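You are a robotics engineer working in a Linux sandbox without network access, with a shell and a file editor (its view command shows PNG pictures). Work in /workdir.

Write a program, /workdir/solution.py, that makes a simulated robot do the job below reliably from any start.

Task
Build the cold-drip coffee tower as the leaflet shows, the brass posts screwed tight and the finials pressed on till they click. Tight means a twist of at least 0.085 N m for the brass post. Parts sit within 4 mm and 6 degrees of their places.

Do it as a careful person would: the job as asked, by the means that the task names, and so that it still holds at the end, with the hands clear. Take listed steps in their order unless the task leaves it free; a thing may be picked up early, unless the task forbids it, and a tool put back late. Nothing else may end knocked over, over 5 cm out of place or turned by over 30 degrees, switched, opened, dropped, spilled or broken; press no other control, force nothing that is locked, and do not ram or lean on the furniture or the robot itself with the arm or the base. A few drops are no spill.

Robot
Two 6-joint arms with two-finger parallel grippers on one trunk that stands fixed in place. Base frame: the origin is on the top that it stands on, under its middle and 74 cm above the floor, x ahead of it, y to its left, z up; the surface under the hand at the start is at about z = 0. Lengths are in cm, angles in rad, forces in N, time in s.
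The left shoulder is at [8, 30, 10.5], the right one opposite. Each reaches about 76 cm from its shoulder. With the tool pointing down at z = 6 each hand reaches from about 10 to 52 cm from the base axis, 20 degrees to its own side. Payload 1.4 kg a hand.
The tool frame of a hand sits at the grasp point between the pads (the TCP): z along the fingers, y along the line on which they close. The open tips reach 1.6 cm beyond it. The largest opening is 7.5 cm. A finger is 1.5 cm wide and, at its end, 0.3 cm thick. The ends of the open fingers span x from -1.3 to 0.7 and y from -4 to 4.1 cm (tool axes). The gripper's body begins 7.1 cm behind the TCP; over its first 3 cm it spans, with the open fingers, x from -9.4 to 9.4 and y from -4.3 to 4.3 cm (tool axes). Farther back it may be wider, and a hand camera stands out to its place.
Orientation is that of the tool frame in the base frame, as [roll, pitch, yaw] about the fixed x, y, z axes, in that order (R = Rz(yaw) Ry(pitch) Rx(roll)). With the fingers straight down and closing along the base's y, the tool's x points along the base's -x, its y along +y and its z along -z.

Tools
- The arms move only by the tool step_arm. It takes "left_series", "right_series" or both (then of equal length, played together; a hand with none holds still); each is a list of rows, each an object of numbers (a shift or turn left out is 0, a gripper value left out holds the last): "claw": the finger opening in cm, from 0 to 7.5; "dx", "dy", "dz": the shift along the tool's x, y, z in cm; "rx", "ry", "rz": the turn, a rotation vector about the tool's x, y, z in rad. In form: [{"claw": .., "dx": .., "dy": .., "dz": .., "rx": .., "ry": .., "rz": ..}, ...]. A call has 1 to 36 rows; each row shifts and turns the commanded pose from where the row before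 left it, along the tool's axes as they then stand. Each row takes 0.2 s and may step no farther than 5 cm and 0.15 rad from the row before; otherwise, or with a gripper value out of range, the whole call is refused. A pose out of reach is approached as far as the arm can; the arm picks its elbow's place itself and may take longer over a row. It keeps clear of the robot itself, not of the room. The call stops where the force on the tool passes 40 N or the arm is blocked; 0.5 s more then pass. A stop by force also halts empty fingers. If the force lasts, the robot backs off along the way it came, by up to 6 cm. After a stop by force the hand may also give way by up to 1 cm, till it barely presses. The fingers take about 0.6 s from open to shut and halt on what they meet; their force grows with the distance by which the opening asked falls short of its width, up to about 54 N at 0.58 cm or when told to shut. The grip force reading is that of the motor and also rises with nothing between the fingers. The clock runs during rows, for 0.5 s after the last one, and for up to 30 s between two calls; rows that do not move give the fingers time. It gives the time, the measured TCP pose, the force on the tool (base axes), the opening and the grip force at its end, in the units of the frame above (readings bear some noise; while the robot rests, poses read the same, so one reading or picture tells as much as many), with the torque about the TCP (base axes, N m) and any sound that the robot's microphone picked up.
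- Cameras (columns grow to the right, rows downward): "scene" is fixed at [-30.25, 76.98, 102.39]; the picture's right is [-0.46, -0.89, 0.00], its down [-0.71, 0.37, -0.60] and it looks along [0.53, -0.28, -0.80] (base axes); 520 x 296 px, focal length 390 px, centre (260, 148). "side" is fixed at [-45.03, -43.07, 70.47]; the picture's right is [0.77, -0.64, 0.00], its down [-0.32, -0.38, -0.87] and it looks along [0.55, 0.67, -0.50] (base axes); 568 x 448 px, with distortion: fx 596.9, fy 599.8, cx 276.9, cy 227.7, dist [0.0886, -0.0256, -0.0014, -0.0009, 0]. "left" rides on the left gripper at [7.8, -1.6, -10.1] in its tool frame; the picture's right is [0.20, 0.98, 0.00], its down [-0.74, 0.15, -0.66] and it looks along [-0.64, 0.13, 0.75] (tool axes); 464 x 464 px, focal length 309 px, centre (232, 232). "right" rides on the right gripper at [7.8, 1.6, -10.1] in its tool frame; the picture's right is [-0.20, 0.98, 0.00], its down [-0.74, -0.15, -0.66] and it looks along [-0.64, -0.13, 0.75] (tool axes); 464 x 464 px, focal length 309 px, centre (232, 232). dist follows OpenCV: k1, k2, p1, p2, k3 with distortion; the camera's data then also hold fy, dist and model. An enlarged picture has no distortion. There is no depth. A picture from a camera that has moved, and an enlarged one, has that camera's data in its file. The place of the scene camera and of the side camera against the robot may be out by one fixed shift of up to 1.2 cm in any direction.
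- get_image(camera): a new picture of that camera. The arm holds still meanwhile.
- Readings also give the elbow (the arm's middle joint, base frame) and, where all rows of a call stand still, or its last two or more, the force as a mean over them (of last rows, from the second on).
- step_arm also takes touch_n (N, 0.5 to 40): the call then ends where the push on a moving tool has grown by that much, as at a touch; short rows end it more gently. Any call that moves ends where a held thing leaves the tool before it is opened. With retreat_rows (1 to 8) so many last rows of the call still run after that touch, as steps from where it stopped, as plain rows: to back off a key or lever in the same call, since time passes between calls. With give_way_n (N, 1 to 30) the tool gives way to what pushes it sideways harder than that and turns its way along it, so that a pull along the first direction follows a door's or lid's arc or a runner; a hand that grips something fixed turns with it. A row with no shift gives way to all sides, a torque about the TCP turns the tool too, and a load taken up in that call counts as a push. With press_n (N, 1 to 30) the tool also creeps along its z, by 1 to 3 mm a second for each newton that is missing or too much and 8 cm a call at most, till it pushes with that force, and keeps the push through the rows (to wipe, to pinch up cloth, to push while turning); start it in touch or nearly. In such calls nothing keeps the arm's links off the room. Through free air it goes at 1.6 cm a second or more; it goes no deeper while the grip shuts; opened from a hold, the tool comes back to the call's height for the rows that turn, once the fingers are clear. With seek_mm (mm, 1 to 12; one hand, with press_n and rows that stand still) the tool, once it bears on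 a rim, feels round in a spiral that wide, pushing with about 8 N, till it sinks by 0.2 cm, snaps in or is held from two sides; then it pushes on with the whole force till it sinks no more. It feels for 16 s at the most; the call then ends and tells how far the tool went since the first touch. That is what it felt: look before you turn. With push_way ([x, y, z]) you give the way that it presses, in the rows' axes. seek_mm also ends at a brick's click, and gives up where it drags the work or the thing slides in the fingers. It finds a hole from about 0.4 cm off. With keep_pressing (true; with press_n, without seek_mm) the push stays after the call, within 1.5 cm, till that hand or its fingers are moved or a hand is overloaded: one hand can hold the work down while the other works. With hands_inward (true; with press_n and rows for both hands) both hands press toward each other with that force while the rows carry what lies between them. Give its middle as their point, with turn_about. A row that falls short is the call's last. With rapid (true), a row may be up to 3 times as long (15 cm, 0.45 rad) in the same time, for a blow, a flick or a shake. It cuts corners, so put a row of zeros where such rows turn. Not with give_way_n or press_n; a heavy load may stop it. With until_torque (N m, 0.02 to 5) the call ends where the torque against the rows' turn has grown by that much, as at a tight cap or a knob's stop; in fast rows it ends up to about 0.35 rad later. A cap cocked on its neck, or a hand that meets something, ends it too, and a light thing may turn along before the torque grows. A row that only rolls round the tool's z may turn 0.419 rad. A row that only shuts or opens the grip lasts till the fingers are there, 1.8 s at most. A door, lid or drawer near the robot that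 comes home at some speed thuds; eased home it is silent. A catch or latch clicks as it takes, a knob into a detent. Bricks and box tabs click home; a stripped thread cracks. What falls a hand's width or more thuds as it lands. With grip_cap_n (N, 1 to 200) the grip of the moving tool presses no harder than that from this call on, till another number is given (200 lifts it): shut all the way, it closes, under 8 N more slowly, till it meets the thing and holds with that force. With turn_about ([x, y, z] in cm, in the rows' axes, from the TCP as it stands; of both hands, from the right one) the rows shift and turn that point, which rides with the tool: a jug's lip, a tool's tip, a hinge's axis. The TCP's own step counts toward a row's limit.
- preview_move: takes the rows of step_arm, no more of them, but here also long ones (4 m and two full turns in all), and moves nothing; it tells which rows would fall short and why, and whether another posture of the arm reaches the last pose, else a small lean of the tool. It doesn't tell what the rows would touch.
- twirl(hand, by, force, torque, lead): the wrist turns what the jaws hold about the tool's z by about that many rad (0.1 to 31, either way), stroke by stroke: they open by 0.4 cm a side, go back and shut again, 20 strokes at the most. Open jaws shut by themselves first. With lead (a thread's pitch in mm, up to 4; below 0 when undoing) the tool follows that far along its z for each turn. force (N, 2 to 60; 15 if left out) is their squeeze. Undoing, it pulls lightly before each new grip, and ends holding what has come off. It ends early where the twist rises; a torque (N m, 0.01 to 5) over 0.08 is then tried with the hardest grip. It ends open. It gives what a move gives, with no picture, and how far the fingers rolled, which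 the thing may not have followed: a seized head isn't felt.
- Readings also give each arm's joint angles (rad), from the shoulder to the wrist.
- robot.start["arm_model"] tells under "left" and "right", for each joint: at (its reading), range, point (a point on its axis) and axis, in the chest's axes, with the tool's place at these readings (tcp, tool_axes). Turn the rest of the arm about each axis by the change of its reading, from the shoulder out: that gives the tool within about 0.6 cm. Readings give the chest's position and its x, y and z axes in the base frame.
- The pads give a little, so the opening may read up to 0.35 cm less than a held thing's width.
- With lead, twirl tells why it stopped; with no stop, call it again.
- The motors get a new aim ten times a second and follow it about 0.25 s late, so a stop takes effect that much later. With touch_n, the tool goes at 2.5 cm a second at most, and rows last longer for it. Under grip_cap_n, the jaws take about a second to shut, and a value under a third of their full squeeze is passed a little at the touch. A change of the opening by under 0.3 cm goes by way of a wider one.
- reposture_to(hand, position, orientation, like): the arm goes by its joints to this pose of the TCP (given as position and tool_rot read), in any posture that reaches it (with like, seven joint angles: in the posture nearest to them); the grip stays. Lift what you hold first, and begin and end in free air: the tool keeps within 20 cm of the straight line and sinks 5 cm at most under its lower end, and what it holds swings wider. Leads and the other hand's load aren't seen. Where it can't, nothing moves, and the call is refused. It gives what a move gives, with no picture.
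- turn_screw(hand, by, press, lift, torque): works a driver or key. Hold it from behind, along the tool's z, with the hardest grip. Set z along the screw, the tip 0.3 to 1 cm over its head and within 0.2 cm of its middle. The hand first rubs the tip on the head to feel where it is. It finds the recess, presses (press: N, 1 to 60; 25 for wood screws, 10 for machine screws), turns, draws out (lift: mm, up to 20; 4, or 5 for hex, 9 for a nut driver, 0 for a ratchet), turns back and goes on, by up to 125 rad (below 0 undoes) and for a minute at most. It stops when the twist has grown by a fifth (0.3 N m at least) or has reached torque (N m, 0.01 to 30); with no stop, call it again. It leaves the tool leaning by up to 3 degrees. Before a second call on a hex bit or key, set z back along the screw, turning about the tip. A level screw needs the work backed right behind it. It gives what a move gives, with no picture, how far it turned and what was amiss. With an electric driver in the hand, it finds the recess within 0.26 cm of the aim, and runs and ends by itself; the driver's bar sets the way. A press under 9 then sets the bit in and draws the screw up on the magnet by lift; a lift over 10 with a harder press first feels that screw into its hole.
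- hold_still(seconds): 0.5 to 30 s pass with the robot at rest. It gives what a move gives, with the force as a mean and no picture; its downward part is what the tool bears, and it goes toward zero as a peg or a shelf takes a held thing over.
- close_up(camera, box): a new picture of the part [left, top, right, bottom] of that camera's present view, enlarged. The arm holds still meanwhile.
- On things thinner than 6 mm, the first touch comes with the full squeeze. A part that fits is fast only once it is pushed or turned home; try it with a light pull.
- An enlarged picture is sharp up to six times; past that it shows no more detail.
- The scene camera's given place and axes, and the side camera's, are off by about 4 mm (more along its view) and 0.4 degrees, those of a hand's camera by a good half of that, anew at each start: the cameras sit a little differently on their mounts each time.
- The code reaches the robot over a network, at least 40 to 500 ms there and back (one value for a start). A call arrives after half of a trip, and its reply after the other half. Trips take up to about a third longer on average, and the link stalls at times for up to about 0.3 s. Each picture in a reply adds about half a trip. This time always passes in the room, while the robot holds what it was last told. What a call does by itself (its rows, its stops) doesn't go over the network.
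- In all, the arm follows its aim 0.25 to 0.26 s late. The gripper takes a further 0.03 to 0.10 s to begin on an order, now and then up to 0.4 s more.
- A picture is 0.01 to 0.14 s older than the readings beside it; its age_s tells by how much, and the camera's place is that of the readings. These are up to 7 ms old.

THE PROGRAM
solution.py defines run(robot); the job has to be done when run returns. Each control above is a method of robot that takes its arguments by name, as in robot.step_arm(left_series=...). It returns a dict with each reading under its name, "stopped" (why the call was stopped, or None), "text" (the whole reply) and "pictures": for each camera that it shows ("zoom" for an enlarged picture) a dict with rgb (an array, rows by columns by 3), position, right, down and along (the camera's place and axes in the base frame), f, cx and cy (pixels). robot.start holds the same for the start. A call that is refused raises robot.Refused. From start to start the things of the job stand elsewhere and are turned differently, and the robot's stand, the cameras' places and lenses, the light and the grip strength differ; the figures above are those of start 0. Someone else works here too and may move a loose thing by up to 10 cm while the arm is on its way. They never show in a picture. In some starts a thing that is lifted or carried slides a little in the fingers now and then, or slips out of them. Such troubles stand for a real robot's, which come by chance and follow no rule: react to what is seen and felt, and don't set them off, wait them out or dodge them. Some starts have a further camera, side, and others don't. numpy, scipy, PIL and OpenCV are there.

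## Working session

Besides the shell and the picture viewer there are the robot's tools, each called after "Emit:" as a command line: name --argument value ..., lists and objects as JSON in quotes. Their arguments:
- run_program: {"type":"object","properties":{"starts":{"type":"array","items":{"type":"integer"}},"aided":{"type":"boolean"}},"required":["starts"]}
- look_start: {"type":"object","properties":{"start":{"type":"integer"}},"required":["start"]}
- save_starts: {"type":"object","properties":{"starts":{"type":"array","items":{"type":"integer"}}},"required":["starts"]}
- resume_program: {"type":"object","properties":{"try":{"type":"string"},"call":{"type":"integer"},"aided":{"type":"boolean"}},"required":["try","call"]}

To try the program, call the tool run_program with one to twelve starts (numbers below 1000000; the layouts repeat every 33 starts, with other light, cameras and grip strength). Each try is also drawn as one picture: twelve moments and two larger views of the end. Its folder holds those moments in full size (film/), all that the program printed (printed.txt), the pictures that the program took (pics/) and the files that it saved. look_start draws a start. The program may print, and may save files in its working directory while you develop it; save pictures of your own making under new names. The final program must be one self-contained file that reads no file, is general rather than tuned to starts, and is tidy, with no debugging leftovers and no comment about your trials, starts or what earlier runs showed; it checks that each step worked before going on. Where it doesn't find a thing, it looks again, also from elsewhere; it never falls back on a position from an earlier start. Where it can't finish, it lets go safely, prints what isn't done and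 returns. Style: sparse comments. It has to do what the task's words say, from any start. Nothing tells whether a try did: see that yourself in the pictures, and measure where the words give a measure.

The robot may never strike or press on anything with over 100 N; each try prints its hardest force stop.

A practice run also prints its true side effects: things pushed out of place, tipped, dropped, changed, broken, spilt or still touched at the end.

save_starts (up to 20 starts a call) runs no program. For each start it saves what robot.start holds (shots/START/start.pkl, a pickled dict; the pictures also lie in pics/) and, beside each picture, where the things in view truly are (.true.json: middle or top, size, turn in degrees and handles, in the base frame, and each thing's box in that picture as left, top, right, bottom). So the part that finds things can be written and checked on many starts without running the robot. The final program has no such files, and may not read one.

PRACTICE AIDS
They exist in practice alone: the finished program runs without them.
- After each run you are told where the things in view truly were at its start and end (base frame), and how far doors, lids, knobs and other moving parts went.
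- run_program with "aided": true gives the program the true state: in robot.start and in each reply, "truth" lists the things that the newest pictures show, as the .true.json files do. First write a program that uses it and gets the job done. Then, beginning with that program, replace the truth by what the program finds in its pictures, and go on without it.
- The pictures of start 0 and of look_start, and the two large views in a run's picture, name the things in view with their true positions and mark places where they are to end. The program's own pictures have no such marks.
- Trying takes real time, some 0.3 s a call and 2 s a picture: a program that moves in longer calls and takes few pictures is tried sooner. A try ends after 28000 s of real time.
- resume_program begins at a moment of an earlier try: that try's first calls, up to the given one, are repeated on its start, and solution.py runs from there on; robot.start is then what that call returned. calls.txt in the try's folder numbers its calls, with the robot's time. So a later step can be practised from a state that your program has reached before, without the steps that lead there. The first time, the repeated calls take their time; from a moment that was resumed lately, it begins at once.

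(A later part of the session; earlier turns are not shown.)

```bash
cd /workdir; ls; wc -l src/*.py dev/*.py; cat dev/wrap.py; cat dev/mk.py
```

```text
data
dev
my
pics
runs
shots
solution.py
src
start0
   321 src/a_geom.py
   252 src/b_est.py
   129 src/c_arm.py
   119 src/d_see.py
   162 src/e_plan.py
   436 src/f_bench.py
   112 src/g_grip.py
   429 src/h_job.py
    52 dev/ba.py
    42 dev/ba1.py
     9 dev/ba2.py
    90 dev/base.py
     6 dev/ed.py
    34 dev/exp1.py
    16 dev/exp2.py
    16 dev/exp3.py
    10 dev/exp4.py
    14 dev/exp5.py
   125 dev/geo.py
    23 dev/lib1.py
     4 dev/mk.py
    55 dev/mock.py
    15 dev/mock0.py
    31 dev/off.py
    36 dev/tour1.py
    17 dev/tour2.py
    33 dev/tour3.py
    30 dev/tour4.py
    21 dev/tour5.py
    49 dev/tour6.py
   133 dev/wrap.py
  2821 total


# ======== development wrapper ========
import pickle, sys, time, traceback, io, os, json
np.set_printoptions(precision=2, suppress=True, linewidth=200)
_G = globals()
CFG = dict(until=99, resume=None, views=True)
#CFG#
_NAMES={'tall glass beaker':'beaker','beaker collar':'collar','narrow coffee glass':'narrow','stemmed steel filter':'filter','steel drip spreader':'spreader','wide water glass':'wide','wooden water lid':'lid','brass drip valve':'valve','round deck':'deck','black post':'black','brass post':'brass','brass finial':'finial'}
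class _P(pickle.Pickler):
    def persistent_id(s, o):
        if isinstance(o, type) and _G.get(o.__name__) is o and o.__module__ == Bench.__module__: return o.__name__
        if isinstance(o, Spy): return '@robot'
class _U(pickle.Unpickler):
    robot = None
    def persistent_load(s, n): return s.robot if n == '@robot' else _G[n]
def _dump(o, f):
    with open(f, 'wb') as h: _P(h).dump(o)
def _load(f, robot=None):
    u = _U(open(f, 'rb')); u.robot = robot; return u.load()
_LOG = [None]
def log(*a):
    if _LOG[0] is None: _LOG[0] = open('log.txt', 'w', buffering=1)
    _print(*a, file=_LOG[0])
_print = print
def print(*a):
    log('##', *a)
class Spy:
    def __init__(s, robot):
        s.r, s.start, s.Refused, s.n, s.t, s.truth, s.pics = robot, robot.start, robot.Refused, 0, 0, None, 0
    def __getattr__(s, name):
        def f(**kw):
            r = getattr(s.r, name)(**kw); s.n += 1
            if 'time_s' in r: s.t = r['time_s']
            if name in ('get_image', 'close_up'): s.truth = r.get('truth'); s.pics += 1
            else:
                side = 'left' if 'left_series' in kw else 'right'
                extra = [l for l in r["text"].split("\n") if l and "joints allow" not in l and not l.startswith(('right_', 'left_', 'chest', 'time', 'truth'))]
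                rows = kw.get(side + '_series', [])
                log(f'   {s.n} t{s.t:.0f} {name[:4]} {side[0]} n{len(rows)}', 'claw %.1f' % rows[0]['claw'] if rows and 'claw' in rows[0] else '', {k: v for k, v in kw.items() if 'series' not in k} or '',
                    r[side + '_position'], 'F', r[side + '_contact_force'], 'Tz', r[side + '_wrist_torque'][2], 'w', r[side + '_width'], r[side + '_finger_force'], r['stopped'] or '', ' | '.join(extra)[:300])
            return r
        return f
def _draw(pic, lines, blocks=()):
    sc = 1.5 if pic.size.max() < 700 else 1
    im = cv2.resize(pic.rgb[:, :, ::-1], None, fx=sc, fy=sc, interpolation=cv2.INTER_CUBIC)
    im = np.ascontiguousarray(np.clip(255 * (np.clip(im, 0, 255) / 255.) ** 0.75, 0, 255).astype(np.uint8))
    for l in lines:
        for x, y in l.uv: cv2.circle(im, (int((x * sc - .5) * 16), int((y * sc - .5) * 16)), 9, (0, 255, 0) if l.quality > .42 else (0, 0, 255), -1, cv2.LINE_AA, 4)
        cv2.putText(im, '%s %.2f' % (l.part.kind[:5], l.quality), tuple(int(v) for v in np.clip(l.uv.max(0) * sc, 0, im.shape[1] - 70)), 0, 0.4, (255, 255, 0), 1)
    return im
def _true(b, part):
    c = [t for t in b.robot.truth or [] if _NAMES.get(t['name']) == part.kind]
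    c = [(norm(np.array(t['centre']) - apply(part.pose(), UP * (HEIGHT[part.kind] if part.kind != 'base' else 0) / 2)), t) for t in c]
    return min(c, key=lambda a: a[0])[1] if c else None
Picture.__getstate__ = lambda s: {k: v for k, v in s.__dict__.items() if k not in ('rgb', 'smooth', 'levels', 'known')}
def _ps(s, d): s.__dict__.update(d); s.known = np.ones(s.size[::-1], bool)
Picture.__setstate__ = _ps
_MOVES = []
_rows = Arm.rows
def rows(a, path):
    out = _rows(a, path); a.dbg = (a.q.copy(), np.array(path), joints_for(a.side, a.command)); return out
Arm.rows = rows
_play = Bench.play
def play(b, arm, path, *a, **k):
    out = _play(b, arm, path, *a, **k)
    _MOVES.append(dict(n=b.robot.n, side=arm.side, q0=arm.dbg[0], path=arm.dbg[1][-4:], cmd=arm.dbg[2], q=arm.q.copy(), F=arm.force, free=k.get('free', True), rest=k.get('rest', 0), stopped=out, load=arm.load and arm.load.kind, play=arm.play, expected=arm.expected, reading=arm.reading, moves=arm.free_moves)); arm.dbg = None
    return out
Bench.play = play
_study = Bench.study
def study(b, name, data):
    if CFG['views'] and name in SIDES:
        os.makedirs('looks', exist_ok=True); heard, b.heard = b.heard, ''
        _dump((b, name, dict(data, rgb=None), b.robot.pics, b.robot.truth), 'looks/%04d.pkl' % b.robot.n); b.heard = heard
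    t0 = time.process_time(); out = _study(b, name, data)
    log(f'   {b.robot.n} look {name} f{data["f"]:.0f} cpu{time.process_time() - t0:.1f}', ' '.join('%s%s:%.2f/%d' % (p.kind[:5], p.state[0].upper(), l.quality, 100 * len(l.uv) / l.whole) for p, l in out.items()) or 'REJECTED', 'MISSING' if b.missing() else '', *[p.kind for p in b.missing()])
    for p in out:
        if p.state == 'held' and (t := _true(b, p)): log('      held est-true', p.middle() - t['centre'], 'tilt est %.1f true' % (tilt_of(p.pose()) / DEG), t['tilt'], 'true', t['centre'])
    if CFG['views']:
        os.makedirs('views', exist_ok=True)
        cv2.imwrite('views/%04d.jpg' % b.robot.n, _draw(Picture(b.cameras[name], data), out.values()), [cv2.IMWRITE_JPEG_QUALITY, 80])
    return out
Bench.study = study
def _say(x):
    if isinstance(x, Station): return 'St(%s %s h%.0f lean%.0f cost%.1f at %s)' % (x.arm.side[0], x.place.kind, wrap(x.heading) / DEG, np.arccos(-x.grip[2, 2]) / DEG, x.price, x.place.point())
    if isinstance(x, Place): return 'Place(%s %s)' % (x.kind, x.point())
    if isinstance(x, Part): return 'Part(%s %s tilt %.1f)' % (x.kind, x.position(), tilt_of(x.pose()) / DEG)
    if isinstance(x, Arm): return x.side
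    if isinstance(x, (float, np.floating)): return '%.2f' % x
    if isinstance(x, tuple) and isinstance(x[-1], np.ndarray): return _say(x[0]) + str(x[1][[0, -1]] / DEG)
    if isinstance(x, (list, tuple)) and x and isinstance(x[0], Station): return '[%s .. %s]' % (_say(x[0]), _say(x[-1]))
    if isinstance(x, (bool, int, str, type(None))) or isinstance(x, np.ndarray) and x.size < 4: return str(x)
    return ''
def _trace(cls, name, after=None):
    f = getattr(cls, name)
    def g(b, *a, **k):
        t0 = time.process_time()
        if after is not _off: log(f' > {name}', *map(_say, a))
        out = f(b, *a, **k)
        if after: log(f' < {name}', _say(out), after(b, *a), 'cpu%.1f' % (time.process_time() - t0))
        return out
    setattr(cls, name, g)
def _off(b, st, *a):
    p = st.arm.load
    return 'off %s h %.2f tilt %.1f' % (p.position() - st.place.point(), b.height_over(st), tilt_of(p.pose()) / DEG) if p else ''
for _n in ('take', 'set_down', 'tighten', 'put_aside', 'find_tower', 'peek', 'lose', 'press_home'): _trace(Builder, _n)
for _n in ('line_up', 'lower', 'twist'): _trace(Builder, _n, _off)
for _n in ('plan', 'plan_strokes'): _trace(Builder, _n, lambda *a: '')
_trace(Builder, 'confirm', lambda b, arm, p, pl, *a: 'miss %s tilt %.1f' % (p.relative()[:3, 3] - pl.offset, tilt_of(p.relative()) / DEG))
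def run(robot):
    spy = Spy(robot); steps = list(LEAFLET); b = None
    try:
        if CFG['resume']:
            b, steps, spy.n = _load(CFG['resume'], spy)
        else:
            b = Builder(spy); b.survey(); b.find_studs()
            log('SURVEY', spy.n, 't', spy.t, 'pics', spy.pics, 'cpu %.0f' % time.process_time(), *[_say(p) for p in b.parts], 'yaw %.1f' % (yaw_of(b.base.pose()) / DEG))
        while True:
            k = len(LEAFLET) - len(steps)
            _dump((b, steps, spy.n), 'ck%02d.pkl' % k)
            if not steps or k >= CFG['until']: break
            log(f'STEP {k} {steps[0]} call {spy.n} t {spy.t} cpu {time.process_time():.0f}')
            b.fit(b.seat_for(steps[0])); steps.pop(0)
    except (Trouble, robot.Refused) as trouble:
        log(traceback.format_exc()); _print('Stopped:', trouble)
    except Exception:
        log(traceback.format_exc()); _print(traceback.format_exc()[-300:])
    try:
        if b and CFG['until'] > 20: b.leave()
    except Exception: log(traceback.format_exc())
    pickle.dump(_MOVES, open('moves.pkl', 'wb'))
    log('END', len(LEAFLET) - len(steps), 'calls', spy.n, 't', spy.t, 'cpu %.0f' % time.process_time())
    _print('steps', len(LEAFLET) - len(steps), 'calls', spy.n, 'pics', spy.pics, 'cpu %.0f' % time.process_time())
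import sys,glob
src=''.join(open(f).read() for f in sorted(glob.glob('/workdir/src/[a-z]_*.py')))
if sys.argv[1:]!=['final']: src+=open('/workdir/dev/wrap.py').read().replace('#CFG#','CFG.update(%s)'%','.join(sys.argv[1:]))
compile(src,'solution.py','exec');open('/workdir/solution.py','w').write(src);print(len(src.split('\n')),'lines')
```

```bash
cd /workdir; cat src/a_geom.py src/b_est.py
```

```text
"""Builds the cold-drip coffee tower.

Every part is a known solid of revolution. One Kalman filter holds the poses of the parts, the cameras and the
errors of both arms, and is corrected by matching the parts' outlines to edges in the pictures. Each part is
looked at, gripped, lined up by sight over its seat, set down by feel and checked. Lengths are in cm.
"""
import contextlib
import copy
import functools
import itertools

import cv2
import numpy as np
from numpy.linalg import norm
from scipy.linalg import block_diag
from scipy.optimize import linear_sum_assignment
from scipy.spatial import ConvexHull
from scipy.spatial.transform import Rotation

DEG = np.pi / 180
UP = np.array([0.0, 0.0, 1.0])


# ---------------------------------------------------------------- rigid motions

def rot(vector):
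    return cv2.Rodrigues(np.array(vector, float))[0]


def rotvec(R):
    return Rotation.from_matrix(R).as_rotvec()


def rx(a):
    c, s = np.cos(a), np.sin(a)
    return np.array([[1, 0, 0], [0, c, -s], [0, s, c]])


def ry(a):
    c, s = np.cos(a), np.sin(a)
    return np.array([[c, 0, s], [0, 1, 0], [-s, 0, c]])


def rz(a):
    c, s = np.cos(a), np.sin(a)
    return np.array([[c, -s, 0], [s, c, 0], [0, 0, 1]])


def frame(R=np.eye(3), p=(0, 0, 0)):
    M = np.eye(4)
    M[:3, :3], M[:3, 3] = R, p
    return M


def at(p, yaw=0.0):
    return frame(rz(yaw), p)


def inverse(M):
    return frame(M[:3, :3].T, -M[:3, :3].T @ M[:3, 3])


def apply(M, X):
    return np.asarray(X, float) @ M[:3, :3].T + M[:3, 3]


def raised(M, height):
    return frame(M[:3, :3], M[:3, 3] + UP * height)


def about(point, vector):
    R = rot(vector)
    return frame(R, point - R @ point)


def between(A, B, u):
    return frame(A[:3, :3] @ rot(u * rotvec(A[:3, :3].T @ B[:3, :3])), A[:3, 3] + u * (B[:3, 3] - A[:3, 3]))


def skew(p):
    return np.array([[0, -p[2], p[1]], [p[2], 0, -p[0]], [-p[1], p[0], 0]])


def adjoint(M):
    """Carries a small motion (shift, turn) from the frame M to the frame that M is given in."""
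    A = np.zeros((6, 6))
    A[:3, :3] = A[3:, 3:] = M[:3, :3]
    A[:3, 3:] = skew(M[:3, 3]) @ M[:3, :3]
    return A


def wrap(angle, period=2 * np.pi):
    return (angle + period / 2) % period - period / 2


def yaw_of(M):
    return np.arctan2(M[1, 0], M[0, 0])


def tilt_of(M):
    return np.arccos(np.clip(M[2, 2], -1, 1))


def unit(v):
    return v / (norm(v, axis=-1, keepdims=True) + 1e-12)


def circle(radius, count):
    a = np.arange(count) * 2 * np.pi / count
    return radius * np.c_[np.cos(a), np.sin(a)]


# ---------------------------------------------------------------- the arms

SIDES = {'left': 1, 'right': -1}
WRIST_TO_TOOL = np.array([[0, 0, 1.0], [0, 1, 0], [-1, 0, 0]])
TCP_OFFSET = np.array([4.4, 0, 16.63])
UPPER_ARM, FOREARM, WRIST = 26.4, np.array([24.5, 0, 6.0]), 7.4
LIMITS = np.array([[-2.58, 2.58], [-1.535, 2.059], [-1.535, 1.483], [-1.535, 1.535], [-1.535, 1.535], [-2.059, 2.059]])
OPEN, PINCH = 7.5, (-0.1, 0, 0.8)


def foot_of(side):
    return np.array([6, 30.0 * SIDES[side], 10.5])


def links(side, q):
    """The frames of the six joints and of the tool."""
    turns = (rz(q[0]), ry(q[1]), ry(q[2]), ry(q[3]), rz(q[4]), rx(q[5]), WRIST_TO_TOOL)
    shifts = (foot_of(side), (2, 0, 0), (0, 0, UPPER_ARM), FOREARM, (WRIST, 0, 0), (0, 0, 0), WRIST_TO_TOOL @ TCP_OFFSET)
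    return list(itertools.accumulate(map(frame, turns, shifts), np.matmul))


def joint_twists(frames):
    axes = np.array([M[:3, k] for M, k in zip(frames, (2, 1, 1, 1, 2, 0))])
    return np.c_[np.cross([M[:3, 3] for M in frames[:6]], axes), axes].T


def joints_for(side, M):
    """The joint angles that put the tool at M, or None."""
    w = M[:3, 3] - M[:3, :3] @ TCP_OFFSET - foot_of(side)
    swing = np.arctan2(w[1], w[0])
    N = rz(-swing) @ M[:3, :3] @ WRIST_TO_TOOL.T
    pitch = np.arctan2(-N[2, 0], N[0, 0])
    u, v = np.hypot(w[0], w[1]) - 2 - WRIST * np.cos(pitch), w[2] + WRIST * np.sin(pitch)
    d = np.hypot(u, v)
    c = (UPPER_ARM ** 2 + d * d - FOREARM @ FOREARM) / (2 * UPPER_ARM * d)
    if abs(c) > 1:
        return None
    shoulder = np.arctan2(u, v) - np.arccos(c)
    fore = np.arctan2(UPPER_ARM * np.cos(shoulder) - v, u - UPPER_ARM * np.sin(shoulder)) + np.arctan2(FOREARM[2], FOREARM[0])
    return np.array([swing, shoulder, fore - shoulder, pitch - fore, np.arcsin(np.clip(N[1, 0], -1, 1)),
                     np.arctan2(-N[1, 2], N[1, 1])])


def slack(q):
    return -1.0 if q is None else min((q - LIMITS[:, 0]).min(), (LIMITS[:, 1] - q).min())


def hand_pose(p, heading, lean):
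    """The tool at p with its closing line level and its fingers leaning towards heading."""
    return frame(rz(heading) @ ry(np.pi / 2 - lean) @ WRIST_TO_TOOL, p)


def heading_of(M):
    return np.arctan2(-M[0, 1], M[1, 1])


def bearing(side, p):
    return np.arctan2(*(np.asarray(p)[:2] - foot_of(side)[:2])[::-1])


class Block:
    """A convex piece of the robot or the room."""

    def __init__(self, corners):
        self.corners = np.array(corners, float)
        hull = ConvexHull(self.corners)
        self.corners, self.planes = self.corners[hull.vertices], np.unique(np.round(hull.equations, 5), axis=0)
        self.centre = (self.corners.min(0) + self.corners.max(0)) / 2
        self.radius = norm(self.corners - self.centre, axis=1).max()
        edges = np.vstack([np.linspace(*hull.points[face[[k, k - 1]]], 20) for face in hull.simplices for k in range(3)])
        self.samples = edges[np.unique(np.round(edges / 2.5), axis=0, return_index=True)[1]]

    def distance(self, X):
        return (X @ self.planes[:, :3].T + self.planes[:, 3]).max(1)

    def hides(self, X, eye, margin):
        a = X @ self.planes[:, :3].T + self.planes[:, 3] - margin
        b = self.planes[:, :3] @ eye + self.planes[:, 3] - margin
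        if b.max() < 1:
            return np.zeros(len(X), bool)
        with np.errstate(all='ignore'):
            t = a / (a - b)
        enter, leave = np.where(a > 0, t, 0).max(1), np.where(b > 0, t, 1).min(1)
        return (enter < leave) & ~((a > 0) & (b > 0)).any(1)


def box(x, y, z):
    return list(itertools.product(x, y, z))


def rod(a, b, radius):
    a, b = np.array(a, float), np.array(b, float)
    across = np.linalg.svd((b - a)[None])[2][1:]
    return [p + r for p in (a, b) for r in circle(radius * 1.05, 8) @ across]


def finger(sign):
    tip, waist, root = box((-0.6, 0.7), (0, 0.3), [1.6]), box((-3.2, 0.7), (0, 0.8), [-1.1]), box((-8.6, 0.7), (0.1, 2.7), [-6.3])
    return [Block(np.array(piece) * [1, sign, 1]) for piece in (tip + waist, waist + root)]


FINGERS = {1: finger(1), -1: finger(-1)}
PALM = [Block(box((-9.4, 1.0), (-4.8, 4.8), (-9.0, -6.3))), Block(rod((-4.4, 0, -9), (-4.4, 0, -20), 3.4))]
HAND_CAMERA = {side: [Block(box((7.3, 10.2), (-1.6 * s - 1.4, -1.6 * s + 1.4), (-12.7, -9.7))),
                      Block(rod((0, 0, -9), (8.7, -1.6 * s, -11.6), 0.9))] for side, s in SIDES.items()}
LINK_BLOCKS = [Block(rod((0, 0, -10.4), (1, 0, 3.6), 4.8)), Block(box((-3.6, 3.6), (-4.2, 4.2), (0, 30))),
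               Block(box((-3.5, 8), (-4.2, 4.2), (-3.6, 8.5)) + box([27.5], (-3.6, 3.6), (2.8, 9.4))),
               Block(box((-2, 11), (-4.2, 4.2), (-3.4, 3.6)) + box((3.5, 11), (-3.2, 3.2), [10]))]


def arm_blocks(side, frames, width):
    """The pieces of an arm, each with its frame."""
    tool = frames[6]
    pieces = [(block, tool @ at((0, sign * width / 2, 0))) for sign in (1, -1) for block in FINGERS[sign]]
    return pieces + [(block, tool) for block in PALM + HAND_CAMERA[side]] + list(zip(LINK_BLOCKS, frames))


MAST = [Block(rod((0, 0, 0), (0, 0, 9), 5.4)), Block(rod((1, 0, 8), (-16, 0, 55), 2.6)), Block(box((-19, -6), (-6, 6), (54, 68)))]


# ---------------------------------------------------------------- the parts

def solid(z0, z1, r0, r1=None, bore=0.0, edges='bts', xy=(0, 0)):
    """A frustum. Its edges that show: b bottom, t top, s sides, i top of the bore, j bottom of the bore."""
    return (*xy, z0, z1, r0, r0 if r1 is None else r1, bore, edges)


def post(shoulder, top):
    return [solid(0, shoulder, 0.85), solid(shoulder, top - 0.43, 0.4, edges='bs'), solid(top - 0.43, top, 0.4, 0.23, edges='ts')]


def cap(radius, bore):
    return [solid(0, 0.7, radius - 0.4, bore=bore, edges='bs'), solid(0.7, 1.7, radius, bore=bore, edges='btsi')]


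def footed_glass(radius, foot, height):
    return [solid(0, foot, 1.72, edges='bs'), solid(foot, height, radius, bore=radius - 0.25, edges='btsi')]


BOLTS = circle(5.5, 3)
RACK = [(kind, (x, y, 0.8)) for kind, y in (('brass', -2.8), ('black', 2.8)) for x in (-8.75, -3.25, 2.25)] + [('valve', (8.75, 0, 1.1))]
SHAPES = {
    'base': [solid(0, 1.25, 8.6, edges='b'), solid(1.25, 2.4, 8.6, bore=2.92, edges='btsij')]
    + [solid(2.4, 3.55, 0.29, edges='s', xy=xy) for xy in BOLTS],
    'deck': [solid(0, 1.0, 7.0, bore=2.0, edges='btsij')] + [solid(1.0, 1.0, 0.47, edges='t', xy=xy) for xy in BOLTS],
    'brass': post(9.2, 11.8),
    'black': post(8.8, 11.0),
    'valve': [solid(0, 1.7, 0.3, edges='s'), solid(1.7, 2.15, 0.9, edges='bt'), solid(2.15, 7.5, 0.26, edges='s'),
              solid(7.5, 9.0, 0.49, edges='bs'), solid(9.0, 9.4, 0.49, 0.3, edges='ts')],
    'finial': [solid(0, 1.55, 0.9, edges='bs'), solid(1.55, 2.2, 0.9, 0.51, edges='ts')],
    'beaker': [solid(0, 7.4, 2.8, bore=2.55, edges='btsi')],
    'narrow': footed_glass(2.4, 1.55, 6.6),
    'wide': footed_glass(2.9, 1.75, 7.2),
    'collar': cap(2.8, 1.2),
    'spreader': cap(2.4, 0.28),
    'lid': cap(2.9, 0.71),
    'filter': [solid(0, 0.3, 2.0, edges='bt'), solid(0.3, 2.6, 0.32, edges='s'), solid(2.6, 3.7, 0.54)],
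    'rack': [solid(0, 0.8, 3.4, xy=(x, y)) for x in (-8.75, -3.25, 2.25, 8.75) for y in (-2.8, 2.8)] + [solid(0.8, 2.8, 1.2, xy=(8.75, 0))],
}
GLASSES = ('beaker', 'narrow', 'wide')
HEIGHT = {kind: max(s[3] for s in shape) for kind, shape in SHAPES.items()}
RADIUS = {kind: max(s[4] for s in shape) for kind, shape in SHAPES.items()}


def outline(kind, eye, focal, gap):
    """Points on the edges that a part shows to the eye (in its own frame), and the edges' directions there."""
    points, ways = [], []
    for x, y, z0, z1, r0, r1, bore, edges in SHAPES[kind]:
        d = eye - [x, y, (z0 + z1) / 2]
        per_cm, level = focal / norm(d) / gap, np.hypot(d[0], d[1])
        for edge in edges:
            if edge == 's':
                cosine = ((r0 + r1) / 2 + (r1 - r0) / (z1 - z0) * d[2]) / level
                if abs(cosine) > 0.95:
                    continue
                count = int(np.clip((z1 - z0) * per_cm * level / norm(d), 1, 40))
                u = (np.arange(count)[:, None] + 0.5) / count * 0.9 + 0.05
                for a in np.arctan2(d[1], d[0]) + np.array([-1, 1]) * np.arccos(cosine):
                    low = np.array([x + r0 * np.cos(a), y + r0 * np.sin(a), z0])
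                    way = np.array([x + r1 * np.cos(a), y + r1 * np.sin(a), z1]) - low
                    points.append(low + u * way)
                    ways.append(np.tile(unit(way), (count, 1)))
            else:
                r, z = {'b': (r0, z0), 't': (r1, z1), 'i': (bore, z1), 'j': (bore, z0)}[edge]
                ring = circle(1, int(np.clip(6.3 * r * per_cm, 6, 140)))
                points.append(np.c_[[x, y] + r * ring, np.full(len(ring), z)])
                ways.append(np.c_[-ring[:, 1], ring[:, 0], np.zeros(len(ring))])
    return np.vstack(points), np.vstack(ways)


def hidden_by(kind, X, eye, margin=0.03):
    """Which points the part hides from the eye (all in its own frame)."""
    hidden, D = np.zeros(len(X), bool), eye - X
    for x, y, z0, z1, r0, r1, bore, _ in SHAPES[kind]:
        if z1 == z0:
            continue
        P, r = X[:, :2] - [x, y], min(r0, r1) - margin
        with np.errstate(all='ignore'):
            ta, tb = (z0 + margin - X[:, 2]) / D[:, 2], (z1 - margin - X[:, 2]) / D[:, 2]
            a, b = (D[:, :2] ** 2).sum(1), (P * D[:, :2]).sum(1)
            root = np.sqrt(b * b - a * ((P * P).sum(1) - r * r))
            enter = np.maximum(np.maximum(np.minimum(ta, tb), (-b - root) / a), 0)
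            leave = np.minimum(np.minimum(np.maximum(ta, tb), (-b + root) / a), 1)
            through = enter < leave
            if bore:
                ends = [norm(P + D[:, :2] * t[:, None], axis=1) for t in (enter, leave)]
                through &= np.maximum(*ends) > bore + margin
        hidden |= through
    return hidden


# ---------------------------------------------------------------- the estimate

class Filter:
    """The mean and covariance of everything that is not known exactly."""

    def __init__(self):
        self.x, self.P = np.zeros(0), np.zeros((0, 0))

    def grow(self, sigma):
        block = slice(len(self.x), len(self.x) + len(sigma))
        self.x, self.P = np.r_[self.x, np.zeros(len(sigma))], block_diag(self.P, np.diag(np.square(sigma)))
        return block

    def measure(self, G, residual, sigma):
        gain = self.P @ G.T @ np.linalg.inv(G @ self.P @ G.T + np.diag(np.square(sigma)))
        self.x, self.P = self.x + gain @ residual, self.P - gain @ G @ self.P

    def fade(self, block, keep, sigma):
        """Keeps that share of what is known of a block and adds fresh uncertainty."""
        self.x[block] *= keep
        self.P[block] *= np.reshape(keep, (-1, 1))
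        self.P[:, block] *= keep
        self.P[block, block] += np.diag(np.square(sigma))


def spread(xy, z, tilt, yaw):
    return np.array([xy, xy, z, tilt * DEG, tilt * DEG, yaw * DEG])


class Node:
    """A rigid thing, with an uncertain pose in its parent's frame."""

    def __init__(self, est, kind, local, sigma, parent=None):
        self.est, self.kind, self.local, self.parent = est, kind, local, parent
        self.block = est.grow(sigma)

    def relative(self):
        x = self.est.x[self.block]
        return self.local @ frame(rot(x[3:]), x[:3])

    def pose(self):
        return self.parent.pose() @ self.relative() if self.parent else self.relative()

    def position(self):
        return self.pose()[:3, 3]

    def jacobian(self):
        J = self.parent.jacobian() if self.parent else np.zeros((6, len(self.est.x)))
        J[:, self.block] += adjoint(self.pose())
        return J

    def loosen(self, sigma, about=None):
        """Lets it have moved, about its own frame or one given in its parent's."""
        A = np.eye(6) if about is None else adjoint(inverse(self.relative()) @ about)
        self.est.P[self.block, self.block] += A @ np.diag(np.square(sigma)) @ A.T

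    def reset(self, parent, local, sigma):
        self.parent, self.local = parent, local
        self.est.fade(self.block, 0.0, sigma)

    def attach(self, parent):
        """Changes the parent and keeps the pose, with all that is known of it."""
        M, J = self.pose(), self.jacobian()
        F = np.eye(len(self.est.x))
        F[self.block] = adjoint(inverse(M)) @ (J - parent.jacobian() if parent else J)
        self.est.P = F @ self.est.P @ F.T
        self.est.x[self.block] = 0
        self.parent, self.local = parent, inverse(parent.pose()) @ M if parent else M

    def motion_against(self, other, M):
        """How the state moves this node against the other, as a small motion of the frame M."""
        return adjoint(inverse(M)) @ (self.jacobian() - other.jacobian() if other else self.jacobian())


# ---------------------------------------------------------------- pictures

class Picture:
    def __init__(self, camera, data):
        self.camera, self.rgb = camera, np.asarray(data['rgb'], np.float32)
        self.focal = np.array([data['f'], data.get('fy', data['f'])])
        self.centre, self.size = np.array([data['cx'], data['cy']]), np.array(self.rgb.shape[1::-1])
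        self.smooth = cv2.GaussianBlur(self.rgb, (0, 0), 0.7)
        self.known = data.get('known', np.ones(self.rgb.shape[:2], bool))
        self.levels = {}

    def project(self, X, C=None):
        """Pixels and depths of points."""
        c = apply(inverse(self.camera.pose() if C is None else C), X)
        return c[..., :2] / np.maximum(c[..., 2:], 0.1) * self.focal + self.centre, c[..., 2]

    def on_plane(self, uv, z):
        C = self.camera.pose()
        rays = np.c_[(uv - self.centre) / self.focal, np.ones(len(uv))] @ C[:3, :3].T
        return C[:3, 3] + rays * ((z - C[2, 3]) / np.minimum(rays[:, 2], -1e-3))[:, None]

    def inside(self, uv, border=3):
        x, y = np.clip(uv, 0, self.size - 1).astype(int).T
        return ((uv > border) & (uv < self.size - border)).all(-1) & self.known[y, x]

    def steps(self, uv, normal, reach):
        """The offsets and strengths of the clearest edges across each point of an outline."""
        s = np.arange(-reach - 1, reach + 1.01, 0.5)
        along, profile = normal[:, ::-1] * [1, -1], 0
        for k in (-1.2, 0, 1.2):
            at_ = ((uv + k * along - 0.5)[:, None] + s[:, None] * normal[:, None]).astype(np.float32)
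            profile = profile + cv2.remap(self.smooth, at_, None, cv2.INTER_LINEAR, borderMode=cv2.BORDER_REPLICATE) / 3
        g = norm(profile[:, 2:] - profile[:, :-2], axis=2)
        a, b, c = g[:, :-2], g[:, 1:-1], g[:, 2:]
        strength = np.where((b >= a) & (b > c), b * b / (b * b + (2 + 0.025 * profile[:, 2:-2].mean(2)) ** 2), 0)
        offset = s[2:-2] + 0.25 * (a - c) / np.minimum(a - 2 * b + c, -1e-6)
        rank = strength * (1 + 0.05 * np.log1p(b))
        best = np.argsort(-rank, axis=1)[:, :4]
        return np.take_along_axis(offset, best, 1), np.take_along_axis(strength, best, 1)

    def edge_maps(self, scale):
        """Edge strength by direction (eight of them), in a copy of the picture shrunk by scale."""
        if scale not in self.levels:
            small = cv2.resize(self.rgb, None, fx=1 / scale, fy=1 / scale, interpolation=cv2.INTER_AREA)
            small = cv2.GaussianBlur(small, (0, 0), 0.9)
            gx, gy = cv2.Sobel(small, -1, 1, 0) / 8, cv2.Sobel(small, -1, 0, 1) / 8
            xx, xy, yy = (gx * gx).sum(2), (gx * gy).sum(2), (gy * gy).sum(2)
            floor = xx + yy + (2 + 0.025 * small.mean(2)) ** 2
            self.levels[scale] = np.array([np.maximum((xx - yy) * np.float32(np.cos(a)) + 2 * xy * np.float32(np.sin(a)), 0) / floor
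                                           for a in np.arange(8) * np.pi / 4])
        return self.levels[scale]


def direction_bin(normal):
    return np.round(np.arctan2(normal[..., 1], normal[..., 0]) * 8 / np.pi).astype(int) % 8


class Outline:
    """The edges of one part that one picture should show."""

    def __init__(self, picture, part, others, blocks, gap=3.5):
        self.picture, self.part = picture, part
        C, self.M = picture.camera.pose(), part.pose()
        eye = C[:3, 3]
        own_eye = apply(inverse(self.M), eye)
        local, way = outline(part.kind, own_eye, picture.focal[0], gap)
        X = apply(self.M, local)
        uv, depth = picture.project(X, C)
        shown = ~hidden_by(part.kind, local, own_eye)
        self.whole = shown.sum()
        keep = np.flatnonzero(shown & picture.inside(uv) & (depth > 2))
        for other, M in others:
            if other is not part and other.kind not in GLASSES and len(keep) and self.may_hide(other, M, eye):
                A = inverse(M)
                keep = keep[~hidden_by(other.kind, apply(A, X[keep]), apply(A, eye))]
        for block, M in blocks:
            if len(keep):
                A = inverse(M)
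                keep = keep[~block.hides(apply(A, X[keep]), apply(A, eye), 0.12)]
        X, self.uv, depth = X[keep], uv[keep], depth[keep]
        along = unit(picture.project(X + 0.01 * way[keep] @ self.M[:3, :3].T, C)[0] - self.uv)
        self.normal = along[:, ::-1] * [-1, 1]
        across = self.normal * picture.focal
        pull = np.c_[across, -((self.uv - picture.centre) * self.normal).sum(1)] / depth[:, None] @ C[:3, :3].T
        self.middle = X.mean(0) if len(X) else self.M[:3, 3]
        self.rows = np.c_[pull, np.cross(X - self.middle, pull)]
        self.G = part.motion_against(picture.camera, at(self.middle))
        self.ray = self.middle - eye
        self.quality = 0.0

    def may_hide(self, other, M, eye):
        mine, theirs = apply(self.M, UP * HEIGHT[self.part.kind] / 2) - eye, apply(M, UP * HEIGHT[other.kind] / 2) - eye
        sizes = [np.hypot(RADIUS[kind], HEIGHT[kind] / 2) for kind in (self.part.kind, other.kind)]
        return norm(unit(mine) - unit(theirs)) < 1.3 * (sizes[0] / norm(mine) + sizes[1] / norm(theirs))

    def model_error(self):
        pixel = norm(self.ray) / self.picture.focal[0]
        size = np.hypot(RADIUS[self.part.kind], HEIGHT[self.part.kind] / 2)
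        sideways = np.hypot(0.01, 0.15 * pixel)
        shift = sideways ** 2 * np.eye(3) + np.outer(self.ray, self.ray) * (sideways / size) ** 2
        return block_diag(shift, np.eye(3) * (sideways / size) ** 2)

    def pixel_jacobian(self):
        C = self.picture.camera.pose()
        c = self.ray @ C[:3, :3]
        return np.c_[np.eye(2), -c[:2] / c[2]] * self.picture.focal[:, None] / c[2] @ C[:3, :3].T @ self.G[:3]

    def best_shift(self, covariance):
        """Where the whole outline fits best, within three sigma of where it is expected."""
        reach = min(3 * np.sqrt(np.linalg.eigvalsh(covariance)[1]) + 2, 200)
        size = self.uv.std(0).min()
        scale = 2 ** int(np.clip(np.log2(max(min(reach / 8, size / 4), 1)), 0, 3))
        n = int(reach / scale) + 1
        maps = np.pad(self.picture.edge_maps(scale), ((0, 0), (n + 1, n + 1), (n + 1, n + 1)))
        score = sum(maps[k, y + 1:y + 2 * n + 2, x + 1:x + 2 * n + 2]
                    for (x, y), k in zip((self.uv / scale).astype(int), direction_bin(self.normal))) / len(self.uv)
        shifts = np.stack(np.meshgrid(*[np.arange(-n, n + 1.0) * scale] * 2), -1)
        distance = (shifts @ np.linalg.inv(covariance + np.eye(2) * scale ** 2) * shifts).sum(-1)
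        best = np.unravel_index(np.argmax(score - 0.01 * distance), score.shape)
        return shifts[best], score[best], scale


def fit_outlines(est, make, prior, reaches):
    """Moves the state till the outlines lie on edges. Returns them, with the covariance that follows."""
    x0, P0 = prior
    for reach in reaches:
        lines = make()
        if not lines:
            return [], P0
        G = np.vstack([line.G for line in lines])
        S = G @ P0 @ G.T + block_diag(*[line.model_error() for line in lines])
        mean, d = G @ (x0 - est.x), np.zeros(len(G))
        steps = [line.picture.steps(line.uv, line.normal, reach) for line in lines]
        for width in np.geomspace(reach / 2, 0.8, 7):
            H, b = [], []
            for line, (offset, strength), move in zip(lines, steps, d.reshape(-1, 6)):
                miss = offset - (line.rows @ move)[:, None]
                weight = strength * np.exp(-0.5 * (miss / width) ** 2)
                line.quality = weight.max(1).mean()
                weight = weight / (weight.sum(1, keepdims=True) + 0.25) / (0.9 * width) ** 2
                H.append(line.rows.T * weight.sum(1) @ line.rows)
                b.append(line.rows.T @ (weight * miss).sum(1))
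            H = block_diag(*H)
            K = np.linalg.inv(np.eye(len(G)) + H @ S)
            pull = K @ (np.concatenate(b) + H @ (d - mean))
            d = mean + S @ pull
        est.x = x0 + P0 @ G.T @ pull
    P = P0 - P0 @ G.T @ K @ H @ G @ P0
    return lines, (P + P.T) / 2


def track(est, pairs, parts, blocks, least=0.42, search=True):
    """Corrects the estimate by (picture, part) pairs. Returns the outlines; those under least were not used."""
    def outlines(chosen):
        others = [(part, part.pose()) for part in parts]
        lines = [Outline(picture, part, others, blocks) for picture, part in chosen]
        return [line for line in lines if len(line.uv) >= 8]

    prior = est.x.copy(), est.P.copy()
    for line in sorted(outlines(pairs if search else []), key=lambda line: -len(line.uv)):
        for line in outlines([(line.picture, line.part)]):
            G = line.pixel_jacobian()
            covariance = G @ est.P @ G.T
            if np.trace(covariance) > 1.5 ** 2:
                shift, score, scale = line.best_shift(covariance)
                if score > least:
                    est.measure(G, shift, [scale, scale])
    lines, P = fit_outlines(est, lambda: outlines(pairs), prior, (7 if search else 4, 3))
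    good = [line for line in lines if line.quality >= least]
    if len(good) < len(lines):
        again, P = fit_outlines(est, lambda: outlines([(line.picture, line.part) for line in good]), prior, (3,))
        lines = again + [line for line in lines if line not in good]
        if not again:
            est.x = prior[0]
    est.P = P
    return lines
```

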